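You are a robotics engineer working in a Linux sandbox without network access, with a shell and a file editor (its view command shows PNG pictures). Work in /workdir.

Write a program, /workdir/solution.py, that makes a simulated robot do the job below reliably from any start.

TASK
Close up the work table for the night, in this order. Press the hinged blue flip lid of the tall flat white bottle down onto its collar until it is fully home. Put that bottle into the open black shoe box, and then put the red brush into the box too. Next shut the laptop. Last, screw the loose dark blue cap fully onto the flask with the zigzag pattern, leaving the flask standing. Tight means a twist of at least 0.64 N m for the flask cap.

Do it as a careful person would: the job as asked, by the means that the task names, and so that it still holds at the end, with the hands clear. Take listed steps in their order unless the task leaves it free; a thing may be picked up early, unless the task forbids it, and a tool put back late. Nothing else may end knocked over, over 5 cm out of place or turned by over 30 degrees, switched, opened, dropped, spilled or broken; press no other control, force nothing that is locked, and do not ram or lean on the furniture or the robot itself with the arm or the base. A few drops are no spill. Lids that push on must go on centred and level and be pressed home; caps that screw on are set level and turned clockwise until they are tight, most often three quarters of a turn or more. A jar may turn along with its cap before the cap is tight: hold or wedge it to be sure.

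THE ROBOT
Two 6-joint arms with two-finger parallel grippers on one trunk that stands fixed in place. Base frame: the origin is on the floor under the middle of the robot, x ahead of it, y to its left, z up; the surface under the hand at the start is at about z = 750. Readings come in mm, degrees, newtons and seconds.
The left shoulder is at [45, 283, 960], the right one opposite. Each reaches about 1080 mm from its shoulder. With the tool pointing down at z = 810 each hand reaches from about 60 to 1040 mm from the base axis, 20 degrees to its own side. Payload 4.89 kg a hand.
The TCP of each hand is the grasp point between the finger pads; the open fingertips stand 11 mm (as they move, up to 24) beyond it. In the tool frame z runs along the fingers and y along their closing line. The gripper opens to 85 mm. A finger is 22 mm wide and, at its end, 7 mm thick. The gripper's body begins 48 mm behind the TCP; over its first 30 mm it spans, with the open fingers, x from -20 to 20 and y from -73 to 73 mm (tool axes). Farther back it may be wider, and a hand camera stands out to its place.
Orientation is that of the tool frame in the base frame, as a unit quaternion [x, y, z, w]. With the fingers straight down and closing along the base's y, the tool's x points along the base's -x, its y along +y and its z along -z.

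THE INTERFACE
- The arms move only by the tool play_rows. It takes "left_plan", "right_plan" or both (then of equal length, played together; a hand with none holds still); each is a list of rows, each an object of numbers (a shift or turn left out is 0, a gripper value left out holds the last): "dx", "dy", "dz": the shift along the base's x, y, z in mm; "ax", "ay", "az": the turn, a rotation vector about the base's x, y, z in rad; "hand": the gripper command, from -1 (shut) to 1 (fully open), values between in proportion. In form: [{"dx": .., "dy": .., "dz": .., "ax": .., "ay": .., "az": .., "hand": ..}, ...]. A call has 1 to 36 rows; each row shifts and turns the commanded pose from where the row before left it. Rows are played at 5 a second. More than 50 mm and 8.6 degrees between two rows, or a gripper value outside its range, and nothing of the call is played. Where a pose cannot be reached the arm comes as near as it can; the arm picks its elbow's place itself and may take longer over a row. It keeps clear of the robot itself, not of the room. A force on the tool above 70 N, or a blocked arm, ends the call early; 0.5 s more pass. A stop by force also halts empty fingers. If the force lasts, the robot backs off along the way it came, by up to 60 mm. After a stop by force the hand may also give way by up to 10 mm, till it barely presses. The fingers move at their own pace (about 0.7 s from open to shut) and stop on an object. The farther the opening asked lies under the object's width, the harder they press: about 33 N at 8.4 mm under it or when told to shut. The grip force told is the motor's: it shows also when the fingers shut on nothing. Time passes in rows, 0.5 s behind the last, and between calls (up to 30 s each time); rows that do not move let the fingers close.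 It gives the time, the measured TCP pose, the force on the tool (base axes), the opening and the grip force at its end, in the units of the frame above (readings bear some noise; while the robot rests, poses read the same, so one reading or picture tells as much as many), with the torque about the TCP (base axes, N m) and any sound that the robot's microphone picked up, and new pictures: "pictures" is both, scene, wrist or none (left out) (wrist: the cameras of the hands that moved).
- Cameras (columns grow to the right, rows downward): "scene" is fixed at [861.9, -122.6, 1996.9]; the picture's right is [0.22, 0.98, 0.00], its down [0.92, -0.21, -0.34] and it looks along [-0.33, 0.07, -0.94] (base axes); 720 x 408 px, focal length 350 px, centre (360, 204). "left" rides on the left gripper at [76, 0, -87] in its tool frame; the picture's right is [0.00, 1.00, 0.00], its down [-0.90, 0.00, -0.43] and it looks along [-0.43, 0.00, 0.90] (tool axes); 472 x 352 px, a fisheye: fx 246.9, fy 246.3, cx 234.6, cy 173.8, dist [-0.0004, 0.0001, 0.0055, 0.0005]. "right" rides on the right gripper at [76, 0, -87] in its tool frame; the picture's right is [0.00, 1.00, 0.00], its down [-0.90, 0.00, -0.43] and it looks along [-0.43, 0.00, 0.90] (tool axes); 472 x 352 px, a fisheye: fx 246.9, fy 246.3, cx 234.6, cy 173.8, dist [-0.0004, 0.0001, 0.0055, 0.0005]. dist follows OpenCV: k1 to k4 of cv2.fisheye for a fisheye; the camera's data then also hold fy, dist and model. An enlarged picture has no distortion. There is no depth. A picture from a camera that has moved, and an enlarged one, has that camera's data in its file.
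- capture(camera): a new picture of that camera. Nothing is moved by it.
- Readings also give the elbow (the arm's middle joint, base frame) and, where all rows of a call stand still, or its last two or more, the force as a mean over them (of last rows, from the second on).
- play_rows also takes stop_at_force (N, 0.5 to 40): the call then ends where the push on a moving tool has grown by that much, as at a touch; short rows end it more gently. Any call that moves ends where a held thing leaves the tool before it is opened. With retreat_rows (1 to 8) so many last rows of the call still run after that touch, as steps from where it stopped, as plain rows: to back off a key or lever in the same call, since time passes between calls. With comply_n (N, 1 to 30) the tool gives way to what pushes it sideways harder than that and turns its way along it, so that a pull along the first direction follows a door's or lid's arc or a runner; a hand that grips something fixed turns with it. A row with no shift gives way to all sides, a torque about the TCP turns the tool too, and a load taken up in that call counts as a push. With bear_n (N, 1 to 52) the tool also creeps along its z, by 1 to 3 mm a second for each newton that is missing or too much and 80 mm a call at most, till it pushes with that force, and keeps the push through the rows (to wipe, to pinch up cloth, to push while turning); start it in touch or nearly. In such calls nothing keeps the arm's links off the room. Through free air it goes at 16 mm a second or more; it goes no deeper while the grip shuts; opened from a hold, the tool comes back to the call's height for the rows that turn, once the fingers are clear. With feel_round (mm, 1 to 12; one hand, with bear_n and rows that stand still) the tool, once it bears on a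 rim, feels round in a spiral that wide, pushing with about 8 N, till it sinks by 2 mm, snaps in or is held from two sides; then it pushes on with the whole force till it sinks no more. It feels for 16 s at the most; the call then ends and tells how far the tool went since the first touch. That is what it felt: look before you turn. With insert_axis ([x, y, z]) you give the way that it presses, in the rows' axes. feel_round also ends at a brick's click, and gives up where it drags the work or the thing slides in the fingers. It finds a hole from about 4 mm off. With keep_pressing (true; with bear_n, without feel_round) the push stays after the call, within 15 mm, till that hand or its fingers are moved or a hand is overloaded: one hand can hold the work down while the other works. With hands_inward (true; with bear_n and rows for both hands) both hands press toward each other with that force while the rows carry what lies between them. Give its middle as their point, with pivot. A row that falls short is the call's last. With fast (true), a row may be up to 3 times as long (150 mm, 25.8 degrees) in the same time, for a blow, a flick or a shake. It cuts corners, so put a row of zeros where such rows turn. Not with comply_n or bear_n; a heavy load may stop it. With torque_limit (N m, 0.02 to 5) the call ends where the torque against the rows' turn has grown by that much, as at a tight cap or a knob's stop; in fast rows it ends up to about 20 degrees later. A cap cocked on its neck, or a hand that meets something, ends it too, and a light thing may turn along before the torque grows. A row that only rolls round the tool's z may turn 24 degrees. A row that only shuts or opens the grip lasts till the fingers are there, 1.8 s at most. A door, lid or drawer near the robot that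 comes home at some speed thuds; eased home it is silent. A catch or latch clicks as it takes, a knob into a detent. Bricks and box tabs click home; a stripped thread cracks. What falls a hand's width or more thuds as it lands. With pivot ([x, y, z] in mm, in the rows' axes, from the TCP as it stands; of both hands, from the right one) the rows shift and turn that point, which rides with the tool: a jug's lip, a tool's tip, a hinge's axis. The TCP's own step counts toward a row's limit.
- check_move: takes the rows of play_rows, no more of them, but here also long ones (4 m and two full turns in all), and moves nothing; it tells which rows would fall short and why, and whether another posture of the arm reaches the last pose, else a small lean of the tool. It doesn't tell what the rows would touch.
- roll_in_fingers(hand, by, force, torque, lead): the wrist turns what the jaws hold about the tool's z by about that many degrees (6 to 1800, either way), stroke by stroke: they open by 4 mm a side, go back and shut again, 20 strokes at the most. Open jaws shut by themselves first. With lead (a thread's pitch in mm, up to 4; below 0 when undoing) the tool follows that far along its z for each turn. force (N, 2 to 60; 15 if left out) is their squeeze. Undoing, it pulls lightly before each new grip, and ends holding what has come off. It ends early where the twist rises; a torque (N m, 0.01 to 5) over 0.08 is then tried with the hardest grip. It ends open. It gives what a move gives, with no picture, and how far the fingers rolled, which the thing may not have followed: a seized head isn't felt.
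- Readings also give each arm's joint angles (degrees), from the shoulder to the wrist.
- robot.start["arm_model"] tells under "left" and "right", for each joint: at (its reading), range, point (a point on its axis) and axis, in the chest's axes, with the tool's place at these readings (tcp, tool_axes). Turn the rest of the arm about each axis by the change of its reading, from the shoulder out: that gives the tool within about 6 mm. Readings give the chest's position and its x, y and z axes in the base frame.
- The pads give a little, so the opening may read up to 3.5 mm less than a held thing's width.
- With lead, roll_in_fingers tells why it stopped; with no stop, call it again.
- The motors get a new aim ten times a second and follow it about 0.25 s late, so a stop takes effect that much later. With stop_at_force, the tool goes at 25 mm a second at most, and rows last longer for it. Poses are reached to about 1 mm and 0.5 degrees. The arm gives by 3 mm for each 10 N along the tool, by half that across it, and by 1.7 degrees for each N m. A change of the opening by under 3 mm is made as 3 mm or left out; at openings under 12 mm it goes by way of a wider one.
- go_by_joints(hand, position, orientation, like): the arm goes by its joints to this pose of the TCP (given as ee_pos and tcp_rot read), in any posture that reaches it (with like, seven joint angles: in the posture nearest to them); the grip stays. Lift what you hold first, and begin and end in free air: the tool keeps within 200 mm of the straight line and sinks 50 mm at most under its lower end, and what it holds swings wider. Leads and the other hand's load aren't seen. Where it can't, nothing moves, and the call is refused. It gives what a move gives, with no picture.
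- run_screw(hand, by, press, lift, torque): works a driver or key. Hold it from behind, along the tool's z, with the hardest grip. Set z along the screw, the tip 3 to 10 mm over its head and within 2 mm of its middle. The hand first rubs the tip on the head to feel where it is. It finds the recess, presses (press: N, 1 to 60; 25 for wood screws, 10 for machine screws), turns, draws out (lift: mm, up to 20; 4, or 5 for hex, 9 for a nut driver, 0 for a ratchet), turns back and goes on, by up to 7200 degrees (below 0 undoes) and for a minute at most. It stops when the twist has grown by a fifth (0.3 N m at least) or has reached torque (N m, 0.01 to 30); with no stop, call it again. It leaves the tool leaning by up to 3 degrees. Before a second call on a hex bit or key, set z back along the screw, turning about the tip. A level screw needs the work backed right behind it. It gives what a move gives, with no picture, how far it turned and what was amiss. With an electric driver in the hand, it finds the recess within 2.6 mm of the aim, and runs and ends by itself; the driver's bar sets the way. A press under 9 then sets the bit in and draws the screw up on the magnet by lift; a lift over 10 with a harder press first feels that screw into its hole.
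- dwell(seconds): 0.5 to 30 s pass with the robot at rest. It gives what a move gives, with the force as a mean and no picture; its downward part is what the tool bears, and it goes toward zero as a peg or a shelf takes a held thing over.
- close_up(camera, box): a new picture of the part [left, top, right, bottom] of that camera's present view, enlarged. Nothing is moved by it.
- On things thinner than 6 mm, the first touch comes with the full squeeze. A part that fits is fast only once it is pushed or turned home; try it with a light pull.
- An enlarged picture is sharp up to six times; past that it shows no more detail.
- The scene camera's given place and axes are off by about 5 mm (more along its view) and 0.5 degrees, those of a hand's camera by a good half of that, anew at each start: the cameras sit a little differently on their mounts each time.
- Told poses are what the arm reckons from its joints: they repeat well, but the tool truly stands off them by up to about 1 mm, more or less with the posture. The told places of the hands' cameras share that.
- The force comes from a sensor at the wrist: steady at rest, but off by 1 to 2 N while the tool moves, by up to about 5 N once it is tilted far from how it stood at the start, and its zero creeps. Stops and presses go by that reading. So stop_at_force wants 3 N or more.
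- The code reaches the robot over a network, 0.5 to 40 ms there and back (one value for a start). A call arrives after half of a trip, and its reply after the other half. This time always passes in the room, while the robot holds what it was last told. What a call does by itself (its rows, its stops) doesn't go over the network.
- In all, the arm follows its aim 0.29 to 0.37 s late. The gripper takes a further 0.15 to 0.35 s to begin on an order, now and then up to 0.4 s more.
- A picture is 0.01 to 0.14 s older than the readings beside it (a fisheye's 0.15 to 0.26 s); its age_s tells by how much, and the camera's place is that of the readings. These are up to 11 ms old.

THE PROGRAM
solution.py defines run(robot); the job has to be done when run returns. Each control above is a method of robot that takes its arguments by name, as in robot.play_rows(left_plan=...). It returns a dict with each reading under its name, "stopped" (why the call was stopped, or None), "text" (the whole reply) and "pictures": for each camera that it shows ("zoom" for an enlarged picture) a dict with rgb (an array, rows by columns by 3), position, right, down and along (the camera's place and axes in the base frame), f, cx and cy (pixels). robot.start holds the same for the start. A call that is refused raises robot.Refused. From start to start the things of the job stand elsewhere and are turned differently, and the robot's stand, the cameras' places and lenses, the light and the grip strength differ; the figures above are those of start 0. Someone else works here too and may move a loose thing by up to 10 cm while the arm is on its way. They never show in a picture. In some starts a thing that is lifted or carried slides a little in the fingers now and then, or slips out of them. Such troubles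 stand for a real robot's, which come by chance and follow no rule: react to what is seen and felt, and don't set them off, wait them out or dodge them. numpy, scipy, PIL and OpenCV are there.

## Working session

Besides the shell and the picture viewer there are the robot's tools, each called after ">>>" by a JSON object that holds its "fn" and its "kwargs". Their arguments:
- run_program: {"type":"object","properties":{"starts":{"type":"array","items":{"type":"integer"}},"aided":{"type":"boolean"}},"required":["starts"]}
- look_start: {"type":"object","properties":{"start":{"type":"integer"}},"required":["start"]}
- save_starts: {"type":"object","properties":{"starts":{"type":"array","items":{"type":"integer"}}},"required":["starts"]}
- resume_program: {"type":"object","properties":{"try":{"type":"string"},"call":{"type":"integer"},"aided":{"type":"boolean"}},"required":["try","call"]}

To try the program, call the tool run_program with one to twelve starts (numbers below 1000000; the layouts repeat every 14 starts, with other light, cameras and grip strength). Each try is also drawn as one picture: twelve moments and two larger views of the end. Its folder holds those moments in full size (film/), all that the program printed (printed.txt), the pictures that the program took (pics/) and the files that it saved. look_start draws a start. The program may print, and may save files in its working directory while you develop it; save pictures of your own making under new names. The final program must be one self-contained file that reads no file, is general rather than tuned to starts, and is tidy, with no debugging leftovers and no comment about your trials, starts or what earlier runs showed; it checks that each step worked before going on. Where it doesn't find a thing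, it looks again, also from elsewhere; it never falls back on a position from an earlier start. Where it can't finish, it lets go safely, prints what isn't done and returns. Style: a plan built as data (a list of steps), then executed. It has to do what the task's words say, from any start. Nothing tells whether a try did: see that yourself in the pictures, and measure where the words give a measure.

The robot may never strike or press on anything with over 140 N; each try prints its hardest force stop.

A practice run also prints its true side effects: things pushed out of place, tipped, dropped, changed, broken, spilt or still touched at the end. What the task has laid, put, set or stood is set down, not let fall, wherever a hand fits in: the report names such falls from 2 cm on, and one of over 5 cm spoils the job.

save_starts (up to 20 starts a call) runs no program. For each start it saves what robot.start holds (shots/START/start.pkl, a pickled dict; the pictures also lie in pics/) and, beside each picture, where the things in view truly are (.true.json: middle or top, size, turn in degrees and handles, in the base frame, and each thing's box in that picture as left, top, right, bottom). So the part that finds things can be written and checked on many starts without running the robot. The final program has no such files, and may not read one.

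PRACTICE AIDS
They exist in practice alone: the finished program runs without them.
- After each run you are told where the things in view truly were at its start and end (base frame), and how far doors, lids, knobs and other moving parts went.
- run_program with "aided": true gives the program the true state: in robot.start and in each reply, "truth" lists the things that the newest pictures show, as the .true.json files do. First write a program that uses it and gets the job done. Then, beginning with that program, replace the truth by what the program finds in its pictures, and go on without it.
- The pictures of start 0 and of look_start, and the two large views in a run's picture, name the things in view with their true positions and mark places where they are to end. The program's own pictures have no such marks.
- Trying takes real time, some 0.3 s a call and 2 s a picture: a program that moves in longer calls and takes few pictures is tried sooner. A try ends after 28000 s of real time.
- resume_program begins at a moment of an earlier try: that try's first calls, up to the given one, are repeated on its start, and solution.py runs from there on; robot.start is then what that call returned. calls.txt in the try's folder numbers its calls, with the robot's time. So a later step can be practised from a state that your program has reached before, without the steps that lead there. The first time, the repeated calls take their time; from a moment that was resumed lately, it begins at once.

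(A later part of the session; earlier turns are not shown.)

```bash
cd /workdir && cat src/c_view.py src/d_things.py
```

```text
# --------------------------------------------------------------------------- pictures

def ramp(value, low, high):
    return np.clip((value - low) / (high - low), 0, 1)


def ring(centre, radius, first=(1, 0, 0), second=(0, 1, 0), count=24):
    """Points of a circle in the plane of two directions."""
    angle = np.linspace(0, 2 * math.pi, count, endpoint=False)[:, None]
    return centre + radius * (np.cos(angle) * first + np.sin(angle) * second)


def grid(low, high, cell, z):
    """Points of a level grid, by rows of x and columns of y."""
    x, y = np.meshgrid(np.arange(low[0], high[0], cell), np.arange(low[1], high[1], cell), indexing="ij")
    return np.dstack([x, y, np.full_like(x, z)]).astype(float)


def depth_within(cells):
    """How far each cell of the work area lies inside a region of it."""
    return ndimage.distance_transform_edt(np.pad(cells, 1))[1:-1, 1:-1] * CELL


def looked_up(values, points):
    """A map of the work area at the places of points."""
    return ndimage.map_coordinates(values, np.moveaxis((points[..., :2] - WORK_AREA[0]) / CELL, -1, 0), order=0)


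class View:
    """One picture with its camera. Colours are scaled so that the table is white."""

    def __init__(self, picture, shift, robot_balls):
        self.origin = np.array(picture["position"]) + shift
        self.axes = np.array([unit(picture[name]) for name in ("right", "down", "along")])
        self.focal = np.array([picture["f"], picture.get("fy", picture["f"])])
        self.centre = np.array([picture["cx"], picture["cy"]]) - 0.5
        self.fisheye = picture["dist"] if picture.get("model") == "fisheye" else None
        rgb = cv2.GaussianBlur(picture["rgb"].astype(np.float32), (0, 0), 0.7)
        self.seen = self.unhidden(rgb.shape[:2], robot_balls)
        self.rgb = rgb / self.white(rgb)
        self.grey = self.rgb.mean(axis=2)
        self.glare = (rgb.min(axis=2) > 215) & (rgb.max(axis=2) > 248)
        self.rgb[self.glare] = self.grey[self.glare, None]
        self.shares = {}

    def project(self, points):
        local = (points - self.origin) @ self.axes.T
        aside = np.maximum(np.hypot(local[..., 0], local[..., 1]), 1e-6)
        angle = np.minimum(np.arctan2(aside, local[..., 2]), 1.5)
        if self.fisheye is None:
            radius = np.tan(angle)
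        else:
            radius = angle * np.polyval([*self.fisheye[::-1], 1.0], angle * angle)
        return local[..., :2] * (radius / aside)[..., None] * self.focal + self.centre

    def sample(self, image, points):
        """An image of this view at the places of points in the room; zero outside."""
        pixels = self.project(points).astype(np.float32)
        values = cv2.remap(image, pixels.reshape(-1, pixels.shape[-2], 2), None, cv2.INTER_LINEAR)
        return values.reshape(pixels.shape[:-1] + image.shape[2:])

    def steepness(self, points):
        """The sine of the angle at which the view looks down on points."""
        rays = self.origin - points
        return np.maximum(rays[..., 2], 0) / np.linalg.norm(rays, axis=-1)

    def unhidden(self, size, balls):
        """Where the picture shows neither the robot nor the rim of the lens."""
        seen = np.ones(size, np.uint8)
        if self.fisheye is not None:
            rows, columns = np.indices(size)
            seen[np.hypot(columns - self.centre[0], rows - self.centre[1]) > 1.04 * self.focal[0]] = 0
        for *middle, radius in balls:
            toward, distance = unit(middle - self.origin), np.linalg.norm(middle - self.origin)
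            if distance > 1.5 * radius and toward @ self.axes[2] > 0.3:
                first = unit(cross(toward, self.axes[1]))
                outline = self.project(ring(middle, 1.1 * radius + 1, first, cross(toward, first), 12))
                cv2.fillConvexPoly(seen, cv2.convexHull(outline.round().astype(np.int32)), 0)
        return seen.astype(np.float32)

    def white(self, rgb):
        """The usual colour of the bright, plain parts of the picture."""
        colours = rgb[self.seen > 0][::7]
        plain = colours[np.ptp(colours, axis=1) < 0.22 * colours.max(axis=1)]
        plain = plain if len(plain) > 200 else colours
        level = plain.mean(axis=1)
        low, high = np.percentile(level, [65, 90])
        return np.maximum(np.median(plain[(level >= low) & (level <= high)], axis=0), 20)

    def share(self, colour):
        """How much each pixel looks like a colour, from 0 to 1."""
        if colour not in self.shares:
            self.shares[colour] = colour(self).astype(np.float32)
        return self.shares[colour]


def blue(view):
    r, g, b = np.moveaxis(view.rgb, 2, 0)
    return np.maximum(ramp(b - r, 0.13, 0.27), ramp((b - r) / (b + 0.1), 0.3, 0.5)) * ramp(g - r, -0.01, 0.03)


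def navy(view):
    r, g, b = np.moveaxis(view.rgb, 2, 0)
    return ramp((b - np.maximum(r, g)) / (b + 0.1), 0.07, 0.15) * ramp(np.abs(g - r), 0.09, 0.05) * ramp(view.grey, 0.85, 0.65)


def red(view):
    r, g, b = np.moveaxis(view.rgb, 2, 0)
    return ramp((r - g) / (r + 0.1), 0.15, 0.35) * ramp(g - b, 0.06, 0.02)


def pink(view):
    r, g, b = np.moveaxis(view.rgb, 2, 0)
    return ramp((r - g) / (r + 0.1), 0.07, 0.15) * ramp(np.abs(g - b), 0.09, 0.05)


def brown(view):
    r, g, b = np.moveaxis(view.rgb, 2, 0)
    return ramp((r - b) / (r + 0.08), 0.14, 0.24) * ramp((g - b) / (g + 0.08), 0.06, 0.12)


def dark(view):
    return ramp(view.grey, 0.62, 0.38) * ramp(np.ptp(view.rgb, axis=2), 0.14, 0.08)


def black(view):
    return ramp(view.grey, 0.42, 0.2) * ramp(np.ptp(view.rgb, axis=2), 0.12, 0.06)


def inky(view):
    return np.maximum(navy(view), ramp(view.grey, 0.62, 0.38))


def not_black(view):
    return ramp(view.grey, 0.16, 0.3)


def pale(view):
    return ramp(view.grey, 0.3, 0.55) * ramp(np.ptp(view.rgb, axis=2) / (view.grey + 0.1), 0.35, 0.2)


def bare(view):
    """Wide, even stretches of the table's own colour; glare counts for little."""
    level = np.log(view.grey + 0.1)
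    detail = np.abs(cv2.GaussianBlur(level, (0, 0), 1.0) - cv2.GaussianBlur(level, (0, 0), 2.5))
    r, g, b = np.moveaxis(cv2.GaussianBlur(view.rgb, (0, 0), 1.5) / (view.grey[..., None] + 0.1), 2, 0)
    plain = (detail < 0.016) & (b - g < 0.018) & (np.maximum(r, g) - b < 0.07) & (view.grey > 0.5) & (view.seen > 0)
    plain = cv2.morphologyEx(plain.astype(np.uint8), cv2.MORPH_OPEN, cv2.getStructuringElement(cv2.MORPH_ELLIPSE, (11, 11)))
    _, labels, sizes, _ = cv2.connectedComponentsWithStats(plain)
    wide = plain * (sizes[:, cv2.CC_STAT_AREA] > 500)[labels]
    return cv2.dilate(wide, np.ones((3, 3), np.uint8)) * np.where(view.glare, 0.3, 1.0)


def heights(views):
    """Two height maps of the work area: up to where no two views see bare table through it, and where they also agree in colour."""
    outline = np.full(grid(*WORK_AREA, CELL, TABLE).shape[:2], TABLE)
    tops = outline.copy()
    for z in np.arange(TABLE + 15, TABLE + 190, 12):
        points = grid(*WORK_AREA, CELL, z)
        filled = (sum(view.sample(view.share(bare), points) for view in views) < 1.5) & (outline > z - 46)
        outline[filled] = z
        points = points[filled]
        if len(points):
            colours = np.array([view.sample(view.rgb, points) for view in views])
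            trust = np.array([view.sample(view.seen, points) * view.steepness(points) ** 2 for view in views])
            alike = np.abs(colours[:, None] - colours).max(axis=3) < 0.16
            filled[filled] = (alike * trust).sum(axis=1).max(axis=0) > 0.75 * trust.sum(axis=0)
            tops[ndimage.binary_opening(filled, np.ones((2, 2)))] = z
    return outline, tops


class Window:
    """The part of a view round a point, straightened, for comparing with a model's outline."""

    def __init__(self, view, centre, radius, size=180):
        self.view, self.size = view, size
        along = unit(centre - view.origin)
        right = unit(cross(view.axes[1], along))
        self.axes = np.array([right, cross(along, right), along])
        self.scale = np.linalg.norm(centre - view.origin) * (size - 1) / (2 * radius)
        span = np.linspace(-radius, radius, size)
        self.points = centre + span[None, :, None] * self.axes[0] + span[:, None, None] * self.axes[1]
        self.seen = view.sample(view.seen, self.points)
        self.votes = {}

    def match(self, pieces, colours):
        """Per colour of some convex pieces (points, colour; later ones in front): votes, visible and whole area."""
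        labels = np.zeros((self.size, self.size), np.uint8)
        for points, colour in pieces:
            local = (points - self.view.origin) @ self.axes.T
            pixels = local[:, :2] / np.maximum(local[:, 2:], 10) * self.scale + (self.size - 1) / 2
            cv2.fillConvexPoly(labels, cv2.convexHull((16 * pixels).round().astype(np.int32)), colours.index(colour) + 1, 8, 4)
        totals = []
        for label, colour in enumerate(colours, 1):
            if colour not in self.votes:
                vote = self.view.sample(2 * self.view.share(colour) - 1, self.points) * self.seen
                self.votes[colour] = cv2.merge([vote, self.seen, np.ones_like(vote)])
            mask = cv2.compare(labels, label, cv2.CMP_EQ)
            totals.append(np.array(cv2.mean(self.votes[colour], mask)[:3]) * cv2.countNonZero(mask))
        return np.array(totals)


def climb(score, start, steps):
    """Parameters near `start` with the highest score."""
    best = np.array(start, float)
    for scale in (1.0, 0.4):
        simplex = np.vstack([np.zeros(len(steps)), np.eye(len(steps)) * scale]) - scale / 3
        found = optimize.minimize(lambda u, origin=best: -score(origin + u * steps), simplex[0], method="Nelder-Mead",
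                                  options={"initial_simplex": simplex, "xatol": 0.03, "fatol": math.inf, "maxfev": 160})
        best = best + found.x * steps
    return best


# --------------------------------------------------------------------------- the things of the job

def block(origin, axes, *spans):
    """Corners of a block that spans (from, to) along each of three directions."""
    return origin + np.array(list(itertools.product(*spans)), float) @ np.array(axes)


def row_of_posts(start, end, radius):
    """Posts from one top point to another."""
    count = int(apart(start, end) / radius) + 2
    return np.column_stack([np.linspace(start, end, count), np.full(count, radius)])


class Thing:
    """A thing with a model; `place` holds x, y and whatever else the model needs."""

    name = ""
    colours = {}  # the model's colours with their weights; it is spotted by a level patch of the first
    level, patch, round_patch = TABLE, (0, 0), False
    extent, steps, tries = 0, (), 2  # radius of the model; first steps of a fit, and how many guesses it follows up
    enough = 0.4
    distance, standoff = 0, 85  # from where it is best looked at, and from where the hand feels its way to it

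    def __init__(self):
        self.place = None

    @property
    def position(self):
        return at(self.place, self.level)

    def guesses(self, x, y, yaw):
        """Places to start a fit from, given where the coloured patch lies."""
        return [(x, y)]

    def pieces(self, place, eye):
        """The coloured convex pieces that show the thing from a viewpoint."""
        raise NotImplementedError

    def middle(self, place):
        return at(place, self.level)

    def vantages(self, bearing):
        """Per side from which it may be looked at: (yaw, lean, further distance) of the camera, in order of preference."""
        slants = (0, 0), (0, 80), (-12, 80), (20, 0), (20, 80), (35, 80)
        return [[(bearing + turned, *slant) for slant in slants] for turned in range(-120, 121, 30)]

    def posts(self):
        """The thing as an obstacle."""
        raise NotImplementedError

    def template(self, yaw, cell):
        """Weights that favour the colour inside the patch and not round it."""
        length, width = self.patch
        rim = 0.15 * width + 8
        reach = math.ceil((math.hypot(length, width) / 2 + rim) / cell)
        offsets = grid((-reach, -reach), (reach + 1, reach + 1), 1, 0) * cell
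        along, across = np.abs(offsets @ heading(yaw)), np.abs(offsets @ heading(yaw + 90))
        beyond = np.hypot(along, across) - length / 2 if self.round_patch else np.maximum(along - length / 2, across - width / 2)
        inside, outside = beyond < -1, (beyond > 3) & (beyond < rim)
        return (inside / inside.sum() - 0.8 * outside / outside.sum()).astype(np.float32)

    def spots(self, views, low, high, region, count=3):
        """The likeliest (score, x, y, yaw) of the coloured patch, from all views laid over each other at its height."""
        cell = min(8.0, self.patch[1] / 10)
        margin = self.patch[0]
        points = grid(np.subtract(low, margin), np.add(high, margin), cell, self.level)
        total, weight = np.zeros(points.shape[:2], np.float32), np.full(points.shape[:2], 0.05, np.float32)
        for view in views:
            trust = view.sample(view.seen, points) * view.steepness(points) ** 4
            total += trust * view.sample(view.share(next(iter(self.colours))), points)
            weight += trust
        yaws = [0] if self.round_patch else range(0, 180, 6)
        scores = np.array([cv2.filter2D(total / weight, -1, self.template(yaw, cell)) for yaw in yaws])
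        inside = region(points) if region else ((points[..., :2] >= low) & (points[..., :2] <= high)).all(axis=2)
        best = np.where(inside, scores.max(axis=0), 0)
        found = []
        while len(found) < count and best.max() > 0.25:
            index = np.unravel_index(best.argmax(), best.shape)
            found.append((best.max(), *points[index][:2], yaws[scores[(slice(None), *index)].argmax()]))
            best[np.linalg.norm(points - points[index], axis=2) < self.patch[1]] = 0
        return found

    def fit(self, views, guesses):
        """The best place near some guesses, with how well it matches (up to 1)."""
        middle = np.mean([self.middle(guess) for guess in guesses], axis=0)
        facing = [view for view in views if view.sample(view.seen, ring(middle, self.extent / 3)).mean() > 0.3]
        nearest = sorted(facing or views, key=lambda view: apart(view.origin, middle) + 0.3 * view.origin[2])
        windows = [Window(view, middle, self.extent) for view in nearest[:8]]

        def score(place):
            """Colours that the table has too can only count against a place."""
            votes, visible, _ = sum(self.match(window, place) for window in windows).T
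            return (votes - visible * [colour in (pale, not_black) for colour in self.colours]) @ list(self.colours.values())

        def quality(totals):
            telling = [(votes, visible, whole) for (votes, visible, whole), colour in zip(totals, self.colours) if colour is not inky]
            return min((votes / max(visible, 0.6 * whole) for votes, visible, whole in telling if whole > 0.08 * totals[0][2]), default=0.0)

        starts = sorted(guesses, key=score)[-self.tries:]
        place = max((climb(score, start, self.steps) for start in starts), key=score)
        matches = sorted((self.match(window, place) for window in windows), key=quality)
        return place, quality(sum(matches[(len(matches) - 1) // 2:]))  # other things may hide it in some of the views

    def match(self, window, place):
        return window.match(self.pieces(place, window.view.origin), list(self.colours))

    def find(self, views, region=None):
        """Update the place from the views, within a region or else near the last place; True if it was seen."""
        low, high = WORK_AREA if region else (self.place[:2] - 170, self.place[:2] + 170)
        fits = [(score, *self.fit(views, self.guesses(*spot))) for score, *spot in self.spots(views, low, high, region)]
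        _, place, self.quality = max(fits, key=lambda fit: fit[0] * fit[2], default=(0, None, 0.0))
        if self.quality >= self.enough:
            self.move_to(place)
        return self.quality >= self.enough

    def move_to(self, place):
        self.place = np.array(place, float)

    def shown_by(self, view):
        """Whether the view would show most of the thing, past the robot's own parts."""
        _, visible, whole = self.match(Window(view, self.middle(self.place), self.extent), self.place)[0]
        return visible > 0.6 * whole

    def still_there(self, view, tolerance=11.0):
        place, self.quality = self.fit([view], [self.place])
        return self.quality >= 0.5 * self.enough and apart(place, self.place) < tolerance


class Portable(Thing):
    """A thing that a hand carries. Its frame stands on the table, turned with it."""

    opening, widths = WIDEST, (0, 0)  # of the jaws before the grip, and least and most in it
    floor, backs_out = TABLE, False  # whether it is lifted along the fingers rather than straight up
    patience, off_middle = 8, 40  # the rating given up to save a second carry; its usual place in the box
    slide = 20  # how far it can slide down in the fingers and still be held

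    def frame(self, place=None):
        place = self.place if place is None else place
        return at(place, self.floor), turn(UP, place[2] if len(place) > 2 else 0)

    def grasps(self):
        """Poses of the hand in the thing's frame, each with a bonus."""
        raise NotImplementedError

    def balls(self):
        """The thing's bulk in its frame."""
        raise NotImplementedError

    def posts(self):
        balls = placed(self.balls(), self.frame())
        return balls + np.outer(balls[:, 3], [0, 0, 1, 0])


class Bottle(Portable):
    """Place: x, y, the direction in which the lid shuts, the lid's angle."""

    name, colours = "bottle", {blue: 1}
    level, patch, round_patch = TABLE + 205, (40, 40), True
    extent, steps, distance = 65, (4, 4, 15, 20), 200
    opening, widths, standoff, slide = WIDEST, (30, 52), 115, 56
    patience, off_middle = 35, 106
    SHUT = 40  # pictures do not tell smaller angles from a shut lid

    def guesses(self, x, y, yaw):
        return [(x, y, facing, lid) for facing in range(0, 360, 20) for lid in (110, 50)] + [(x, y, 0, 0)]

    def on_lid(self, place, angle, out, above):
        """A point of the lid at an angle: `out` from the hinge along it and `above` its inner face."""
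        forward, lifted = heading(place[2]), turn(heading(place[2] - 90), angle)
        return at(place, self.level + 2) - 19.6 * forward + lifted @ (out * forward + above * UP)

    def pieces(self, place, eye):
        collar = np.vstack([ring(at(place, z), 19.6) for z in (self.level - 17, self.level)])
        angle = max(place[3], 0)
        along = unit(self.on_lid(place, angle, 1, 0) - self.on_lid(place, angle, 0, 0))
        lid = np.vstack([ring(self.on_lid(place, angle, 19.6, above), 19.6, along, heading(place[2] + 90)) for above in (-1.5, 8)])
        return [(collar, blue), (lid, blue)]

    def move_to(self, place):
        shut = place[3] < self.SHUT and self.place is not None  # a shut lid does not show which way the bottle faces
        super().move_to([*place[:2], self.place[2], 0] if shut else place)

    def grasps(self):
        """Across the flat faces: best slantwise on the body, where a slide does no harm, else from above."""
        found = [(-30, (180 * UP, pointing(yaw))) for yaw in (90, -90)]
        for yaw, lean in itertools.product((90, -90), (45, 58, -45, -58)):
            found.append((-0.15 * abs(lean) + 7 - 3 * (lean > 0), (136 * UP - math.copysign(6, lean) * heading(yaw), pointing(yaw, lean))))
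        return found

    def balls(self):
        body = [(0, y, z, 23) for y in (-18, 0, 18) for z in (15, 55, 95, 135)]
        lid = self.on_lid(np.zeros(3), max(self.place[3], 0), 20, -10) - TABLE * UP
        return np.array(body + [(0, 0, 165, 25), (0, 0, 198, 21), (*lid, 24)])

    def berths(self, box):
        """Places in the box: across either end."""
        return [(*(box.position + along * heading(box.place[2]))[:2], box.place[2] + way) for along in (-112, -100, 100, 112) for way in (0, 180)]


class Box(Thing):
    """Place: x, y, the direction of its length."""

    name, colours = "box", {brown: 1}
    level, patch = TABLE + 116, (305, 185)
    extent, steps, distance = 230, (6, 6, 3), 380

    def guesses(self, x, y, yaw):
        return [(x, y, yaw)]

    def pieces(self, place, eye):
        axes = heading(place[2]), heading(place[2] + 90), UP
        return [(block(at(place, self.level), axes, (-152, 152), (-92, 92), (0,)), brown)]

    def posts(self):
        axes = heading(self.place[2]), heading(self.place[2] + 90), UP
        corners = block(self.position, axes, (-157, 157), (-97, 97), (0,))[[0, 1, 3, 2, 0]]
        return np.vstack([row_of_posts(a, b, 5) for a, b in zip(corners, corners[1:])])

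    def beyond(self, points):
        """How far points lie outside the box's walls, seen from above."""
        offsets = np.abs((points[..., :2] - self.place[:2]) @ turn(UP, self.place[2])[:2, :2])
        return (offsets - np.array(self.patch) / 2).max(axis=-1)


class Brush(Portable):
    """Place: x and y of the middle of its length, the direction of its head."""

    name, colours = "brush", {red: 1, dark: 0.7}
    level, patch = TABLE + 38, (80, 36)
    extent, steps, distance = 120, (4, 4, 4), 340
    opening, widths, standoff, backs_out = 54, (30, 44), 100, True

    def guesses(self, x, y, yaw):
        return [(*(np.array([x, y, 0]) - 54 * heading(way))[:2], way) for way in (yaw, yaw + 180)]

    def pieces(self, place, eye):
        origin, axes = at(place, TABLE), (heading(place[2]), heading(place[2] + 90), UP)
        handle = np.vstack([block(origin, axes, (-4,), (-9, 9), (22, 32)), block(origin, axes, (-55,), (-8, 8), (10, 20))])
        return [(handle, dark), (block(origin, axes, (-3, 22), (-10, 10), (26, 34)), red),
                (block(origin, axes, (20, 95), (-17.5, 17.5), (27, 37)), red)]

    def grasps(self):
        found = []
        for along, lean, yaw in itertools.product((45, 65, 84), (0, 13, 22, 31), (0, 180)):
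            bonus = -0.1 * lean - 0.08 * (along - 45)
            found.append((bonus, (np.array([along, 0, 36.0]), turn([0, 1, 0], lean) @ pointing(yaw))))
        return found

    def balls(self):
        head = [(x, 0, 21, 19) for x in (35, 56, 77)]
        return np.array(head + [(x, 0, 30 + 0.22 * x, 11) for x in range(-86, 20, 20)], float)

    def berths(self, box):
        """Places in the box: along its length."""
        return [(*(box.position + along * heading(box.place[2]))[:2], box.place[2] + way)
                for along in (-47, -39, -30, -15, 15, 30, 39, 47) for way in (0, 180)]


class Laptop(Thing):
    """Place: x and y of the middle of its hinge, the direction in which the lid shuts, the lid's angle."""

    name, colours = "laptop", {dark: 1, pale: 0.3}
    level, patch = TABLE + 16, (312, 217)
    extent, steps, tries, distance = 300, (8, 8, 3, 8), 6, 450
    OPEN = 112

    def guesses(self, x, y, yaw):
        ways = [way for way in (yaw - 90, yaw + 90) if self.place is None or abs(wrap(way - self.place[2])) < 90]
        return [(*(np.array([x, y, 0]) - 108 * heading(way))[:2], way, lid) for way in ways for lid in (110, 55, 0)]

    def middle(self, place):
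        return at(place, self.level + 40) + 60 * heading(place[2])

    def vantages(self, bearing):
        """From behind, where an open lid shows its dark back; the lit screen looks too much like the table."""
        return [[(self.place[2] + turned, *slant) for slant in ((32, 60), (24, 60), (40, 0))] for turned in range(-45, 46, 15)]

    def lid_axes(self, place, angle):
        """Directions along the lid, along the hinge and out of the lid's back."""
        lifted = turn(heading(place[2] - 90), angle)
        return lifted @ heading(place[2]), heading(place[2] + 90), lifted @ UP

    def pieces(self, place, eye):
        hinge, lid = at(place, self.level), self.lid_axes(place, max(place[3], 0))
        screen = [(block(hinge, lid, (25, 205), (-147, 147), (0,)), pale)] if (eye - hinge) @ lid[2] < -40 else []
        return [(block(hinge, self.lid_axes(place, 0), (-4, 213), (-155, 155), (-12, -2)), dark),
                (block(hinge, lid, (0, 215), (-155, 155), (0, 4)), dark)] + screen

    def posts(self):
        rows = []
        for angle, out in itertools.product((0, self.place[3]), range(10, 215, 28)):
            along, across, _ = self.lid_axes(self.place, max(angle, 0))
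            rows.append(row_of_posts(*(self.position + 10 * UP + out * along + side * across for side in (-148, 148)), 14))
        return np.vstack(rows)


class Flask(Thing):
    """Place: x, y."""

    name, colours = "flask", {black: 1, not_black: 0.3}
    level, patch, round_patch = TABLE + 200, (58, 58), True
    extent, steps, distance, standoff = 90, (4, 4), 260, 130
    enough = 0.5
    opening, widths = WIDEST, (68, 78)
    MOUTH = 30.9

    def pieces(self, place, eye):
        body = np.vstack([ring(at(place, self.level - 90), 35), ring(at(place, self.level), 41)])
        return [(body, not_black), (ring(at(place, self.level), 29.5), black)]

    def posts(self):
        return np.array([[*self.position, 38]])

    def mouth(self, view):
        """The middle of the mouth, from the inner edge of its bright rim in one enlarged view; None if unclear."""
        centre, radii = self.position, np.arange(20, 41, 0.1)
        spokes = ring(np.zeros(3), 1, count=90)
        for _ in range(2):
            grey = view.sample(view.grey, centre + spokes[:, None] * radii[:, None])
            rise = ndimage.gaussian_filter1d(np.log(grey + 0.25), 3, axis=1, order=1)
            peaks = (rise == ndimage.maximum_filter1d(rise, 15, axis=1)) & (rise > 0.5 * rise.max(axis=1, keepdims=True))
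            edge = centre + spokes * radii[peaks.argmax(axis=1), None]
            circle = optimize.least_squares(lambda c, edge=edge: np.hypot(*(edge[:, :2] - c[:2]).T) - c[2],
                                            [*centre[:2], self.MOUTH], loss="cauchy", f_scale=0.3)
            centre = at(circle.x, self.level)
        if (np.abs(circle.fun) < 0.5).mean() < 0.6 or abs(circle.x[2] - self.MOUTH) > 2.5:
            return None
        return view.origin + (centre - view.origin) * self.MOUTH / circle.x[2]


class Cap(Portable):
    """Place: x, y."""

    name, colours = "cap", {navy: 1, inky: 0.5}
    level, patch, round_patch = TABLE + 23, (66, 66), True
    extent, steps, distance = 60, (4, 4), 260
    opening, widths = WIDEST, (60, 70)
    turned = 0.0  # degrees by which it has been screwed on

    def pieces(self, place, eye):
        bottom, top = (ring(at(place, z), 32.5) for z in (self.floor + 1, self.level - 1))
        return [(np.vstack([bottom, top]), inky), (top, navy)]

    def rest_on(self, place, floor):
        self.place, self.floor, self.level, self.turned = np.array(place[:2]), floor, floor + 23, 0.0

    def grasps(self):
        return [(0, (21.5 * UP, pointing(yaw))) for yaw in range(0, 360, 30)]

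    def balls(self):
        return np.column_stack([ring(11.5 * UP, 22, count=8), np.full(8, 12)])
```

```bash
cd /workdir && cat src/e_bench.py src/f_steps.py
```

```text
# --------------------------------------------------------------------------- looking and moving about

class Rack:
    """The drying rack by the table's right edge: a leaning pink leg, and a towel that overhangs the table."""

    LEAN = np.array([-0.02, 0.05, 1.0])

    def __init__(self):
        self.foot = np.array([490, -630, TABLE])  # until it is seen, as near as it can stand to the arm

    def find(self, views):
        feet = grid((380, -850), (700, -560), 6, TABLE)
        legs = [feet + height * self.LEAN for height in range(0, 400, 50)]
        votes = sum(view.sample(view.share(pink) * view.seen, points) for view in views for points in legs)
        if votes.max() > 6:
            self.foot = feet[votes > 0.85 * votes.max()].mean(axis=0)

    def posts(self):
        top = self.foot + 900 * UP
        return np.vstack([[*(top + [-10, 25, 0]), 35], row_of_posts(top + [230, 105, 0], top + [650, 105, 0], 45)])


class Bench:
    """What is known of the table, with the looks that keep it up to date and the moves that rely on it."""

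    # x, y and yaw of the left hand, mirrored for the right; the views from the far side tell the heights of things
    SURVEY = [(400, 400, 0), (400, 130, 0), (640, 130, 0), (770, 130, 0), (830, 60, -165), (830, 260, -155), (610, 350, 0)]

    def __init__(self, robot):
        self.rig = Rig(robot)
        self.arms = self.rig.arms
        self.things = [Box(), Bottle(), Brush(), Laptop(), Flask(), Cap()]
        self.box, self.bottle, self.brush, self.laptop, self.flask, self.cap = self.things
        unknown = grid((400, WORK_AREA[0][1]), WORK_AREA[1], 80, TABLE + 260).reshape(-1, 3)
        self.clutter = np.column_stack([unknown, np.full(len(unknown), 60)])
        self.rack = Rack()
        self.overview, self.accounted = [], None  # the last survey's views, and the known things' posts at that time
        self.inland, self.spare = None, None  # how far each cell of the work area lies from the table's edge, and from the clutter

    def obstacles(self, *without):
        """Posts of the known things that stand on and by the table, and posts of the clutter."""
        skipped = [*without, *(arm.held for arm in self.arms if arm.grasp is not None)]
        known = [thing.posts() for thing in self.things if thing.place is not None and thing not in skipped]
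        return np.vstack([self.rack.posts(), *known]), self.clutter

    def on_table_or_box(self, points):
        return (looked_up(self.inland, points) > 20) | (self.box.place is not None and self.box.beyond(points) < 0)

    def go(self, arm, goal, step=40.0):
        """Take a hand to a pose through free air; the other arm steps aside unless it holds something."""
        if arm.other.held is None:
            self.park(arm.other)
        self.travel(arm, goal, step)

    def travel(self, arm, goal, step=40.0):
        poses = arm.find_route(goal, self.obstacles())
        if poses is None:
            raise Failed(f"the {arm.name} arm has no free way")
        if not arm.follow(poses, step):
            raise Failed(f"the {arm.name} arm was stopped on its way")

    def park(self, arm):
        if np.linalg.norm(arm.pose[0] - arm.parking[0]) > 20:
            self.travel(arm, arm.parking)

    def picture(self, arm):
        self.rig.call("dwell", seconds=0.5)
        picture = self.rig.call("capture", camera=arm.name)["pictures"][arm.name]
        return View(picture, arm.pose[1] @ arm.camera_shift, np.vstack([each.body() for each in self.arms]))

    def close_up(self, arm, view, point, radius):
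        """An enlarged, unmasked picture of what lies round a point of the hand's present view."""
        half = view.focal[0] * radius / np.linalg.norm(point - view.origin)
        middle = np.clip(view.project(point), half, np.array(view.seen.shape[::-1]) - half)
        box = [int(edge) for edge in (*(middle - half), *(middle + half))]
        picture = self.rig.call("close_up", camera=arm.name, box=box)["pictures"]["zoom"]
        return View(picture, arm.pose[1] @ arm.camera_shift, [])

    def survey(self, things, shift=0):
        """Look over the whole table with both hands; find the things and map the clutter. Returns those not seen."""
        views = []
        for arm in sorted(self.arms, key=lambda arm: np.linalg.norm(arm.pose[0] - arm.parking[0]), reverse=True):
            if arm.held is None:
                for x, y, yaw in self.SURVEY:
                    pose = np.array([x - shift, (y - shift) * arm.outward, TABLE + 410]), pointing((yaw - shift / 2) * arm.outward if not yaw else yaw * arm.outward)
                    if arm.room([pose], self.obstacles(), WIDEST, other=arm.other.resting()).min() > MARGIN:
                        self.go(arm, pose)
                        arm.open(WIDEST)
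                        views.append(self.picture(arm))
        outline, tops = heights(views)
        table = np.zeros(tops.shape, np.uint8)
        cv2.fillConvexPoly(table, cv2.convexHull(cv2.findNonZero(ndimage.binary_opening(outline == TABLE, iterations=6).astype(np.uint8))), 1)
        self.inland = depth_within(table)
        self.rack.find(views)
        missing = [thing for thing in things if not thing.find(views, self.on_table_or_box)]
        self.overview, self.accounted = views, self.obstacles()[0]
        self.clutter = self.clutter_of(outline, tops)
        points = grid(*WORK_AREA, CELL, TABLE)
        covered = sum(view.sample(view.share(bare), points) for view in views) < 1.5
        covered[covered] = (cdist(points[covered][:, :2], self.accounted[:, :2]) > self.accounted[:, 3] + 20).all(axis=1)
        self.spare = depth_within(table & ~ndimage.binary_opening(covered, np.ones((2, 2))))
        return missing

    def clutter_of(self, outline, tops):
        """Posts for whatever two height maps show on the table besides the known things."""
        tops = ndimage.maximum_filter(np.where(tops > TABLE + 90, outline, tops), 2)
        cells = (tops > TABLE + 30) & (self.inland > 25) & (np.indices(tops.shape) % 2 == 0).all(axis=0)
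        posts = np.column_stack([grid(*WORK_AREA, CELL, TABLE)[cells][:, :2], tops[cells], np.where(tops[cells] > TABLE + 140, 14, 7)])
        known = np.vstack([self.accounted, self.obstacles()[0]])
        reach = known[:, 3] + np.where(known[:, 2] > TABLE + 60, 30, 14)
        posts = posts[(cdist(posts[:, :2], known[:, :2]) > reach).all(axis=1)]
        return posts if self.box.place is None else posts[self.box.beyond(posts) > 50]

    def refine_clutter(self, thing, views):
        """Map the clutter round a thing anew, with close views added."""
        old, new = self.clutter, self.clutter_of(*heights(self.overview + views))
        far, near = (cdist(posts[:, :2], [thing.place[:2]])[:, 0] for posts in (old, new))
        self.clutter = np.vstack([old[far > 130], new[near <= 130]])

    def viewpoints(self, arm, thing):
        """Up to three poses, turned well apart, from which a hand's camera sees the thing freely."""
        middle, poses = thing.middle(thing.place), []
        obstacles, screens = self.obstacles(), self.obstacles(thing)[0]
        other = arm.other.resting()
        for side in thing.vantages(arm.bearing(middle)):
            for yaw, lean, farther in side:
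                rot = pointing(yaw, lean)
                eye = middle - (thing.distance + farther) * rot @ unit([-0.25, 0, 1])
                sight = np.column_stack([np.linspace(eye, middle + 30 * unit(eye - middle), 16), np.full(16, 12)])
                pose = eye - rot @ arm.camera, rot
                free = arm.reaches([pose], 14) and arm.room([pose], obstacles, WIDEST, other=other).min() >= MARGIN
                if free and gap_to_posts(sight, screens) > 0:
                    poses.append(pose)
                    break
        poses = [poses[k] for k in sorted({0, len(poses) // 2, len(poses) - 1})] if poses else []
        return poses[::-1] if poses and np.trace(poses[-1][1].T @ arm.pose[1]) > np.trace(poses[0][1].T @ arm.pose[1]) else poses

    def look_at(self, thing, arm=None):
        """Find the thing anew from close by; if it is not there, look over the table for it."""
        for attempt in range(5):
            idle = [each for each in self.arms if each.held is None]
            eyes = arm or min(idle, key=lambda each: apart(each.model.base, thing.place))
            views, was = [], thing.position
            for pose in self.viewpoints(eyes, thing):
                self.go(eyes, pose)
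                eyes.open(WIDEST)
                views.append(self.picture(eyes))
            found = bool(views) and thing.find(views)
            if found and apart(was, thing.place) < 40 and any(thing.still_there(view) for view in views[-1:]):
                return views
            if not found and attempt:
                self.survey([thing], 25 * (attempt - 1))
        raise Failed(f"the {thing.name} cannot be seen clearly")

    def confirm(self, arm, thing, tolerance=11.0):
        """Make sure, just before a touch, that the thing is where it was seen."""
        view = self.picture(arm)
        if thing.shown_by(view) and not thing.still_there(view, tolerance):
            thing.find([view])
            raise Failed(f"the {thing.name} is no longer where it was")

    def rating(self, arm, poses, opening, *without, load=None, other=None):
        """How much room a hand has in these poses; minus infinity if it would touch something known."""
        obstacles = self.obstacles(*without)[0], self.clutter[self.clutter[:, 2] > TABLE + 75]
        known, clutter = arm.room(poses, obstacles, opening, load, arm.other.resting() if other is None else other)
        if known < 3:
            return -math.inf
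        slack = min(arm.model.slack(arm.model.solve(*pose)) for pose in poses)
        stretch = max(apart(poses[0][0], arm.model.base) - 650, 0)
        tried = sum(any(alike(pose, shunned) for pose in poses) for shunned in arm.shunned)
        free = min(2 * known, MARGIN) + min(3 * clutter - 2 * MARGIN, MARGIN) + 0.1 * min(known, clutter)
        return free + 0.2 * min(slack, 30) - 0.04 * stretch - 60 * tried


def best(choices, what):
    """The choice with the highest rating, of (rating, ...) tuples."""
    choice = max(choices, key=lambda each: each[0], default=(-math.inf,))
    if choice[0] == -math.inf:
        raise Failed(f"there is no room to {what}")
    return choice[1:]


# --------------------------------------------------------------------------- picking up and setting down

def grip(bench, arm, thing, pose, eyes=None, sign=None):
    """From the standoff feel the way to a pose, looking at each stage whether the thing is still there, and shut the jaws on it."""
    start = arm.pose
    try:
        for distance in np.linspace(thing.standoff, 0, math.ceil(thing.standoff / 34) + 1)[1:]:
            bench.confirm(eyes or arm, sign or thing)
            if not arm.follow([backed(pose, distance)], 10, stop_at_force=4):
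                arm.shunned.append(pose)
                raise Failed(f"the fingers met something on their way to the {thing.name}")
        bench.confirm(eyes or arm, sign or thing)
        if not thing.widths[0] <= arm.squeeze() <= thing.widths[1]:
            raise Failed(f"the jaws shut to {arm.opening:.0f} mm, not on the {thing.name}")
    except Failed:
        arm.open(thing.opening)
        arm.follow([start], 15)
        raise


def lift(bench, arm, thing, grasp):
    """Lift the gripped thing clear."""
    pose = composed(thing.frame(), grasp)
    arm.holds(thing, grasp)
    way = [backed(pose, 10), backed(pose, thing.standoff)] if thing.backs_out and pose[1][2, 2] > -0.99 else [raised(pose, 10)]
    if arm.follow(way[:1], 5):
        arm.follow([*way[1:], clear_above(bench, arm, way[-1], 12)], 20)
    still_held(arm)


def pick(bench, arm, thing, grasp):
    """Take the thing with a grasp given in its frame."""
    pose = composed(thing.frame(), grasp)
    arm.open(thing.opening)
    bench.go(arm, backed(pose, thing.standoff))
    grip(bench, arm, thing, pose)
    lift(bench, arm, thing, grasp)


def still_held(arm):
    if not arm.held.widths[0] <= arm.opening <= arm.held.widths[1]:
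        thing = arm.held
        thing.move_to([*composed(arm.pose, inverse(arm.grasp))[0][:2], *thing.place[2:]])
        arm.holds(None)
        raise Failed(f"the {thing.name} slipped out of the fingers")


def clear_above(bench, arm, pose, least=None):
    """The lowest pose straight above at which hand and load have the full margin to the known things."""
    poses = [raised(pose, height) for height in range(least or arm.held.slide // 2 + 15, 260, 15)]
    gaps = [arm.room([each], bench.obstacles(), arm.opening, arm.load)[0] for each in poses]
    return poses[int(np.argmax(np.minimum(gaps, MARGIN + 5)))]


def carry(bench, arm, goal):
    """Take the held thing to a pose; it stays low over the bare table for as much of the way as it can."""
    def free(pose):
        over_table = (looked_up(bench.spare, placed(arm.load, pose)) > 25).all()
        return over_table and arm.room([pose], bench.obstacles(), arm.opening, arm.load, arm.other.body()).min() >= MARGIN

    start = arm.pose
    low = list(itertools.takewhile(free, arm.route(start, (at(goal[0], start[0][2]), goal[1]), 0, 0)))
    try:
        if start[0][2] < goal[0][2] and low and arm.reaches([start, *low]) and not arm.follow(low, 28):
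            raise Failed(f"the {arm.name} arm was stopped on its way")
        bench.go(arm, goal, 28)
    finally:
        still_held(arm)


def set_down(bench, arm, place):
    """From above a place, lower the held thing until it stands, let go and draw back."""
    thing = arm.held
    pose = composed(thing.frame(place), arm.grasp)
    above = arm.pose
    if above[0][2] > pose[0][2] + thing.slide:
        arm.follow([raised(pose, thing.slide)], 10, stop_at_force=4)
        still_held(arm)
    arm.touch(raised(pose, -12), 3, 4)
    still_held(arm)
    if arm.pose[0][2] > pose[0][2] + thing.slide + 15:
        arm.shunned.append(pose)
        arm.follow([above], 15)
        still_held(arm)
        raise Failed(f"the {thing.name} met something on its way down")
    arm.open(min(thing.widths[1] + 12, WIDEST))
    arm.holds(None)
    thing.place = np.array([*place, *thing.place[len(place):]])
    arm.follow([backed(arm.pose, thing.standoff)], 15)


def rate_place(bench, arm, thing, grasp, place, other=None):
    pose = composed(thing.frame(place), grasp)
    load = placed(thing.balls(), inverse(grasp))
    if not arm.reaches([raised(pose, height) for height in range(0, 201, 40)]):
        return -math.inf
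    opening = min(thing.widths[1] + 12, WIDEST)
    drawn_back = bench.rating(arm, [backed(pose, thing.standoff), raised(pose, 110)], opening, thing, other=other)
    return min(bench.rating(arm, [pose], opening, thing, load=load, other=other), drawn_back)


def free_places(bench, thing):
    """Places on the bare table with room all round, nearest first."""
    points = sorted(grid(*WORK_AREA, CELL, TABLE)[::5, ::5][bench.spare[::5, ::5] > 30], key=lambda point: apart(point, thing.place))
    posts = np.vstack(bench.obstacles(thing))
    turns = [[thing.place[2] + turned] for turned in (0, -45, 45, -90, 90)] if len(thing.place) > 2 else [[]]
    for point, direction in itertools.product(points, turns):
        place = (*point[:2], *direction)
        balls = placed(thing.balls(), thing.frame(place))
        if (looked_up(bench.spare, balls) > 30).all() and (looked_up(bench.inland, balls) > 50).all() and gap_to_posts(balls, posts) >= 35:
            yield place


def rate_again(bench, arm, thing, place, other=None):
    """How easily a hand could take the thing from a place."""
    upright = [grasp for _, grasp in thing.grasps() if grasp[1][2, 2] < -0.99]
    return max(rate_place(bench, arm, thing, grasp, place, other) for grasp in upright[::max(len(upright) // 4, 1)])


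def lay_down(bench, arm, taker=None, other=None):
    """Put the held thing on a free place of the table where it is easy to take again."""
    thing, choices = arm.held, []
    places = list(free_places(bench, thing))
    for place in [tuple(thing.place[:3]), *places[::len(places) // 60 + 1]]:
        again = rate_again(bench, taker or arm, thing, place, other)
        choices.append((rate_place(bench, arm, thing, arm.grasp, place) + max(again, 0) - 0.03 * apart(place, thing.place), place))
    place, = best(choices, f"lay the {thing.name} down")
    carry(bench, arm, clear_above(bench, arm, composed(thing.frame(place), arm.grasp)))
    set_down(bench, arm, place)


def rated_grasps(bench, thing):
    """(rating, arm, grasp) of the ways to take a thing, best first."""
    found = []
    for arm, (bonus, grasp) in itertools.product(bench.arms, thing.grasps()):
        pose = composed(thing.frame(), grasp)
        poses = [backed(pose, distance) for distance in (0, thing.standoff / 2, thing.standoff)]
        found.append((bonus + bench.rating(arm, poses, thing.opening, thing), arm, grasp))
    return sorted((each for each in found if each[0] > -math.inf), key=lambda each: -each[0])


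def rated_berths(bench, arm, thing, grasp):
    """(rating, place) in the box; places far from the things that are still to be handled are preferred."""
    later = [other.place for other in (bench.brush, bench.flask) if other is not thing]
    return [(rate_place(bench, arm, thing, grasp, berth) + 0.02 * min(apart(berth, place) - 400 for place in later)
             + 0.1 * (apart(berth, bench.box.place) - thing.off_middle), berth)
            for berth in thing.berths(bench.box)]


def draw_out(bench, brush):
    """Press the shut fingertips on the brush's head and slide it over the table to where there is room to grip it."""
    posts, ways = np.vstack(bench.obstacles(brush)), []
    for turned, distance in itertools.product(range(-180, 180, 12), (70, 100, 140, 190)):
        shifts = np.linspace(0, distance, 8)[:, None] * heading(brush.place[2] + turned)
        gaps = [gap_to_posts(placed(brush.balls(), brush.frame(brush.place + shift)), posts) for shift in shifts]
        if looked_up(bench.inland, brush.position + shifts).min() > 80:
            ways.append((2 * min(gaps[1:]) + gaps[-1] - 0.1 * abs(turned) - 0.05 * distance, shifts))
    head = composed(brush.frame(), (np.array([62.0, 0, 40]), np.eye(3)))[0]
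    choices = []
    for (score, shifts), arm in itertools.product(sorted(ways, key=lambda way: way[0])[-3:], bench.arms):
        for yaw, lean in itertools.product(range(0, 360, 30), (0, -12, 12)):
            rot = pointing(brush.place[2] + yaw, lean)
            poses = [backed((head + shift, rot), fingertip(0)) for shift in shifts]
            choices.append((score + bench.rating(arm, [backed(poses[0], 80), *poses], 0, brush), arm, poses))
    arm, poses = best(choices, "slide the brush out")
    bench.go(arm, backed(poses[0], 100))
    bench.confirm(arm, brush)
    arm.squeeze()
    try:
        if not arm.touch(backed(poses[0], -12), 3, 3) or arm.pose[0][2] > poses[0][0][2] + 10:
            arm.shunned.append(poses[0])
            raise Failed("the fingers did not come down on the brush")
        way = poses[-1][0] - poses[0][0]
        arm.shift(way, 5, bear_n=5, stop_at_force=12)
        brush.move_to(brush.place + at(arm.pose[0] - poses[0][0], 0))
    finally:
        arm.follow([backed(arm.pose, 100)], 15)


def put_in_box(bench, thing):
    """Put a thing into the box; first move it to a free place if no grasp suits both where it is and the box."""
    bench.look_at(bench.box)
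    for last_chance in (False, False, True):
        bench.refine_clutter(thing, bench.look_at(thing))
        grasps = rated_grasps(bench, thing)
        direct = [(rating + 3 * min(max(rated_berths(bench, arm, thing, grasp))[0] - ROOMY, 0), arm, grasp) for rating, arm, grasp in grasps[:16]]
        if last_chance or any(each[0] > grasps[0][0] - thing.patience for each in direct):
            break
        arm, grasp = best(grasps, f"take the {thing.name}")
        pick(bench, arm, thing, grasp)
        lay_down(bench, arm)
    arm, grasp = best(direct, f"put the {thing.name} into the box")
    pick(bench, arm, thing, grasp)
    berth, = best(rated_berths(bench, arm, thing, grasp), f"put the {thing.name} into the box")
    carry(bench, arm, clear_above(bench, arm, composed(thing.frame(berth), grasp)))
    set_down(bench, arm, berth)


def is_in_box(bench, thing):
    bench.look_at(thing)
    return bench.box.beyond(placed(thing.balls(), thing.frame())).max() < 0


# --------------------------------------------------------------------------- the two lids

def shut_flip_lid(bench):
    """Tip the lid over with the flat side of the shut fingers, then press it home."""
    bottle = bench.bottle
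    bench.look_at(bottle)
    forward = heading(bottle.place[2])
    first = float(np.clip(bottle.place[3] + 10, 25, 90))
    points = [bottle.on_lid(bottle.place, angle, 32, 8) - 11 * forward + fingertip(0) * UP for angle in np.linspace(first, 18, 6)]
    points.insert(0, points[0] - 22 * forward - 5 * UP if first > 75 else points[0] + 12 * (UP - forward))
    choices = []
    for arm, (bonus, way) in itertools.product(bench.arms, ((5, 180), (0, 0))):
        poses = [(point, pointing(bottle.place[2] + way)) for point in [points[0] + 60 * UP, *points]]
        choices.append((bonus + bench.rating(arm, poses, 0, bottle), arm, poses))
    arm, poses = best(choices, "reach the flip lid")
    bench.go(arm, poses[0])
    bench.confirm(arm, bottle)
    arm.squeeze()
    try:
        if not arm.follow(poses[1:2], 10, stop_at_force=4):
            raise Failed("the fingers met something behind the flip lid")
        bench.confirm(arm, bottle)
        arm.follow(poses[2:], 4)
        if arm.shift(-22 * UP, 2, stop_at_force=4):
            raise Failed("the fingers found no lid to press")
        arm.play([{"dx": 0.0}] * 8, bear_n=36)
        above = arm.pose[0][2] - fingertip(0) - (bottle.level + 10)
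    finally:
        arm.follow([(at(arm.pose[0], poses[0][0][2]), arm.pose[1])], 15)
    print(f"  the flip lid was pressed down to {above:+.1f} mm from home")
    if abs(above) > 2.5:
        raise Failed("the flip lid did not go home")


def flip_lid_is_shut(bench):
    bench.look_at(bench.bottle)
    return bench.bottle.place[3] < Bottle.SHUT


def shut_laptop(bench):
    """Push the back of the lid along its arc with the shut fingers, and press it down at the end."""
    laptop = bench.laptop
    bench.look_at(laptop)

    def pose(angle, out, aside, last_lean):
        along, across, back = laptop.lid_axes(laptop.place, angle)
        lean = np.interp(angle, [0, 70], [last_lean, 0])
        rot = pointing(laptop.place[2], lean)
        edge = [-11 * math.tanh((angle - lean) / 10), 0, fingertip(0)]
        return laptop.position + out * along + aside * across + 6 * back - rot @ edge, rot

    choices = []
    for arm, out, aside, last_lean in itertools.product(bench.arms, (190, 160), (0, -50, 50, -100, 100), (25, 40)):
        poses = [pose(angle, out, aside, last_lean) for angle in np.linspace(max(laptop.place[3], laptop.OPEN) + 16, 7, 13)]
        poses.insert(0, raised(poses[0], 85))
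        choices.append((bench.rating(arm, poses, 0, laptop) - 0.03 * abs(aside) + 0.1 * out, arm, poses))
    arm, poses = best(choices, "reach the laptop's lid")
    bench.go(arm, poses[0])
    bench.confirm(arm, laptop, 18)
    arm.squeeze()
    try:
        if not arm.follow(poses[1:2], 10, stop_at_force=5) or not arm.follow(poses[2:], 10, stop_at_force=25):
            raise Failed("the hand met something while it pushed the laptop's lid")
        arm.shift(-45 * UP, 3, stop_at_force=10)
        above = placed(gripper_balls(0), arm.pose)[:, 2].min() - 7 - (TABLE + 24)
    finally:
        arm.shift(60 * UP, 15)
    print(f"  the laptop's lid was pressed down to {above:+.1f} mm from shut")
    laptop.place[3] = 0
    if not -3 < above < 6:
        raise Failed("the laptop's lid did not come down onto its base")


def laptop_is_shut(bench):
    bench.look_at(bench.laptop)
    return bench.laptop.place[3] < 12
```

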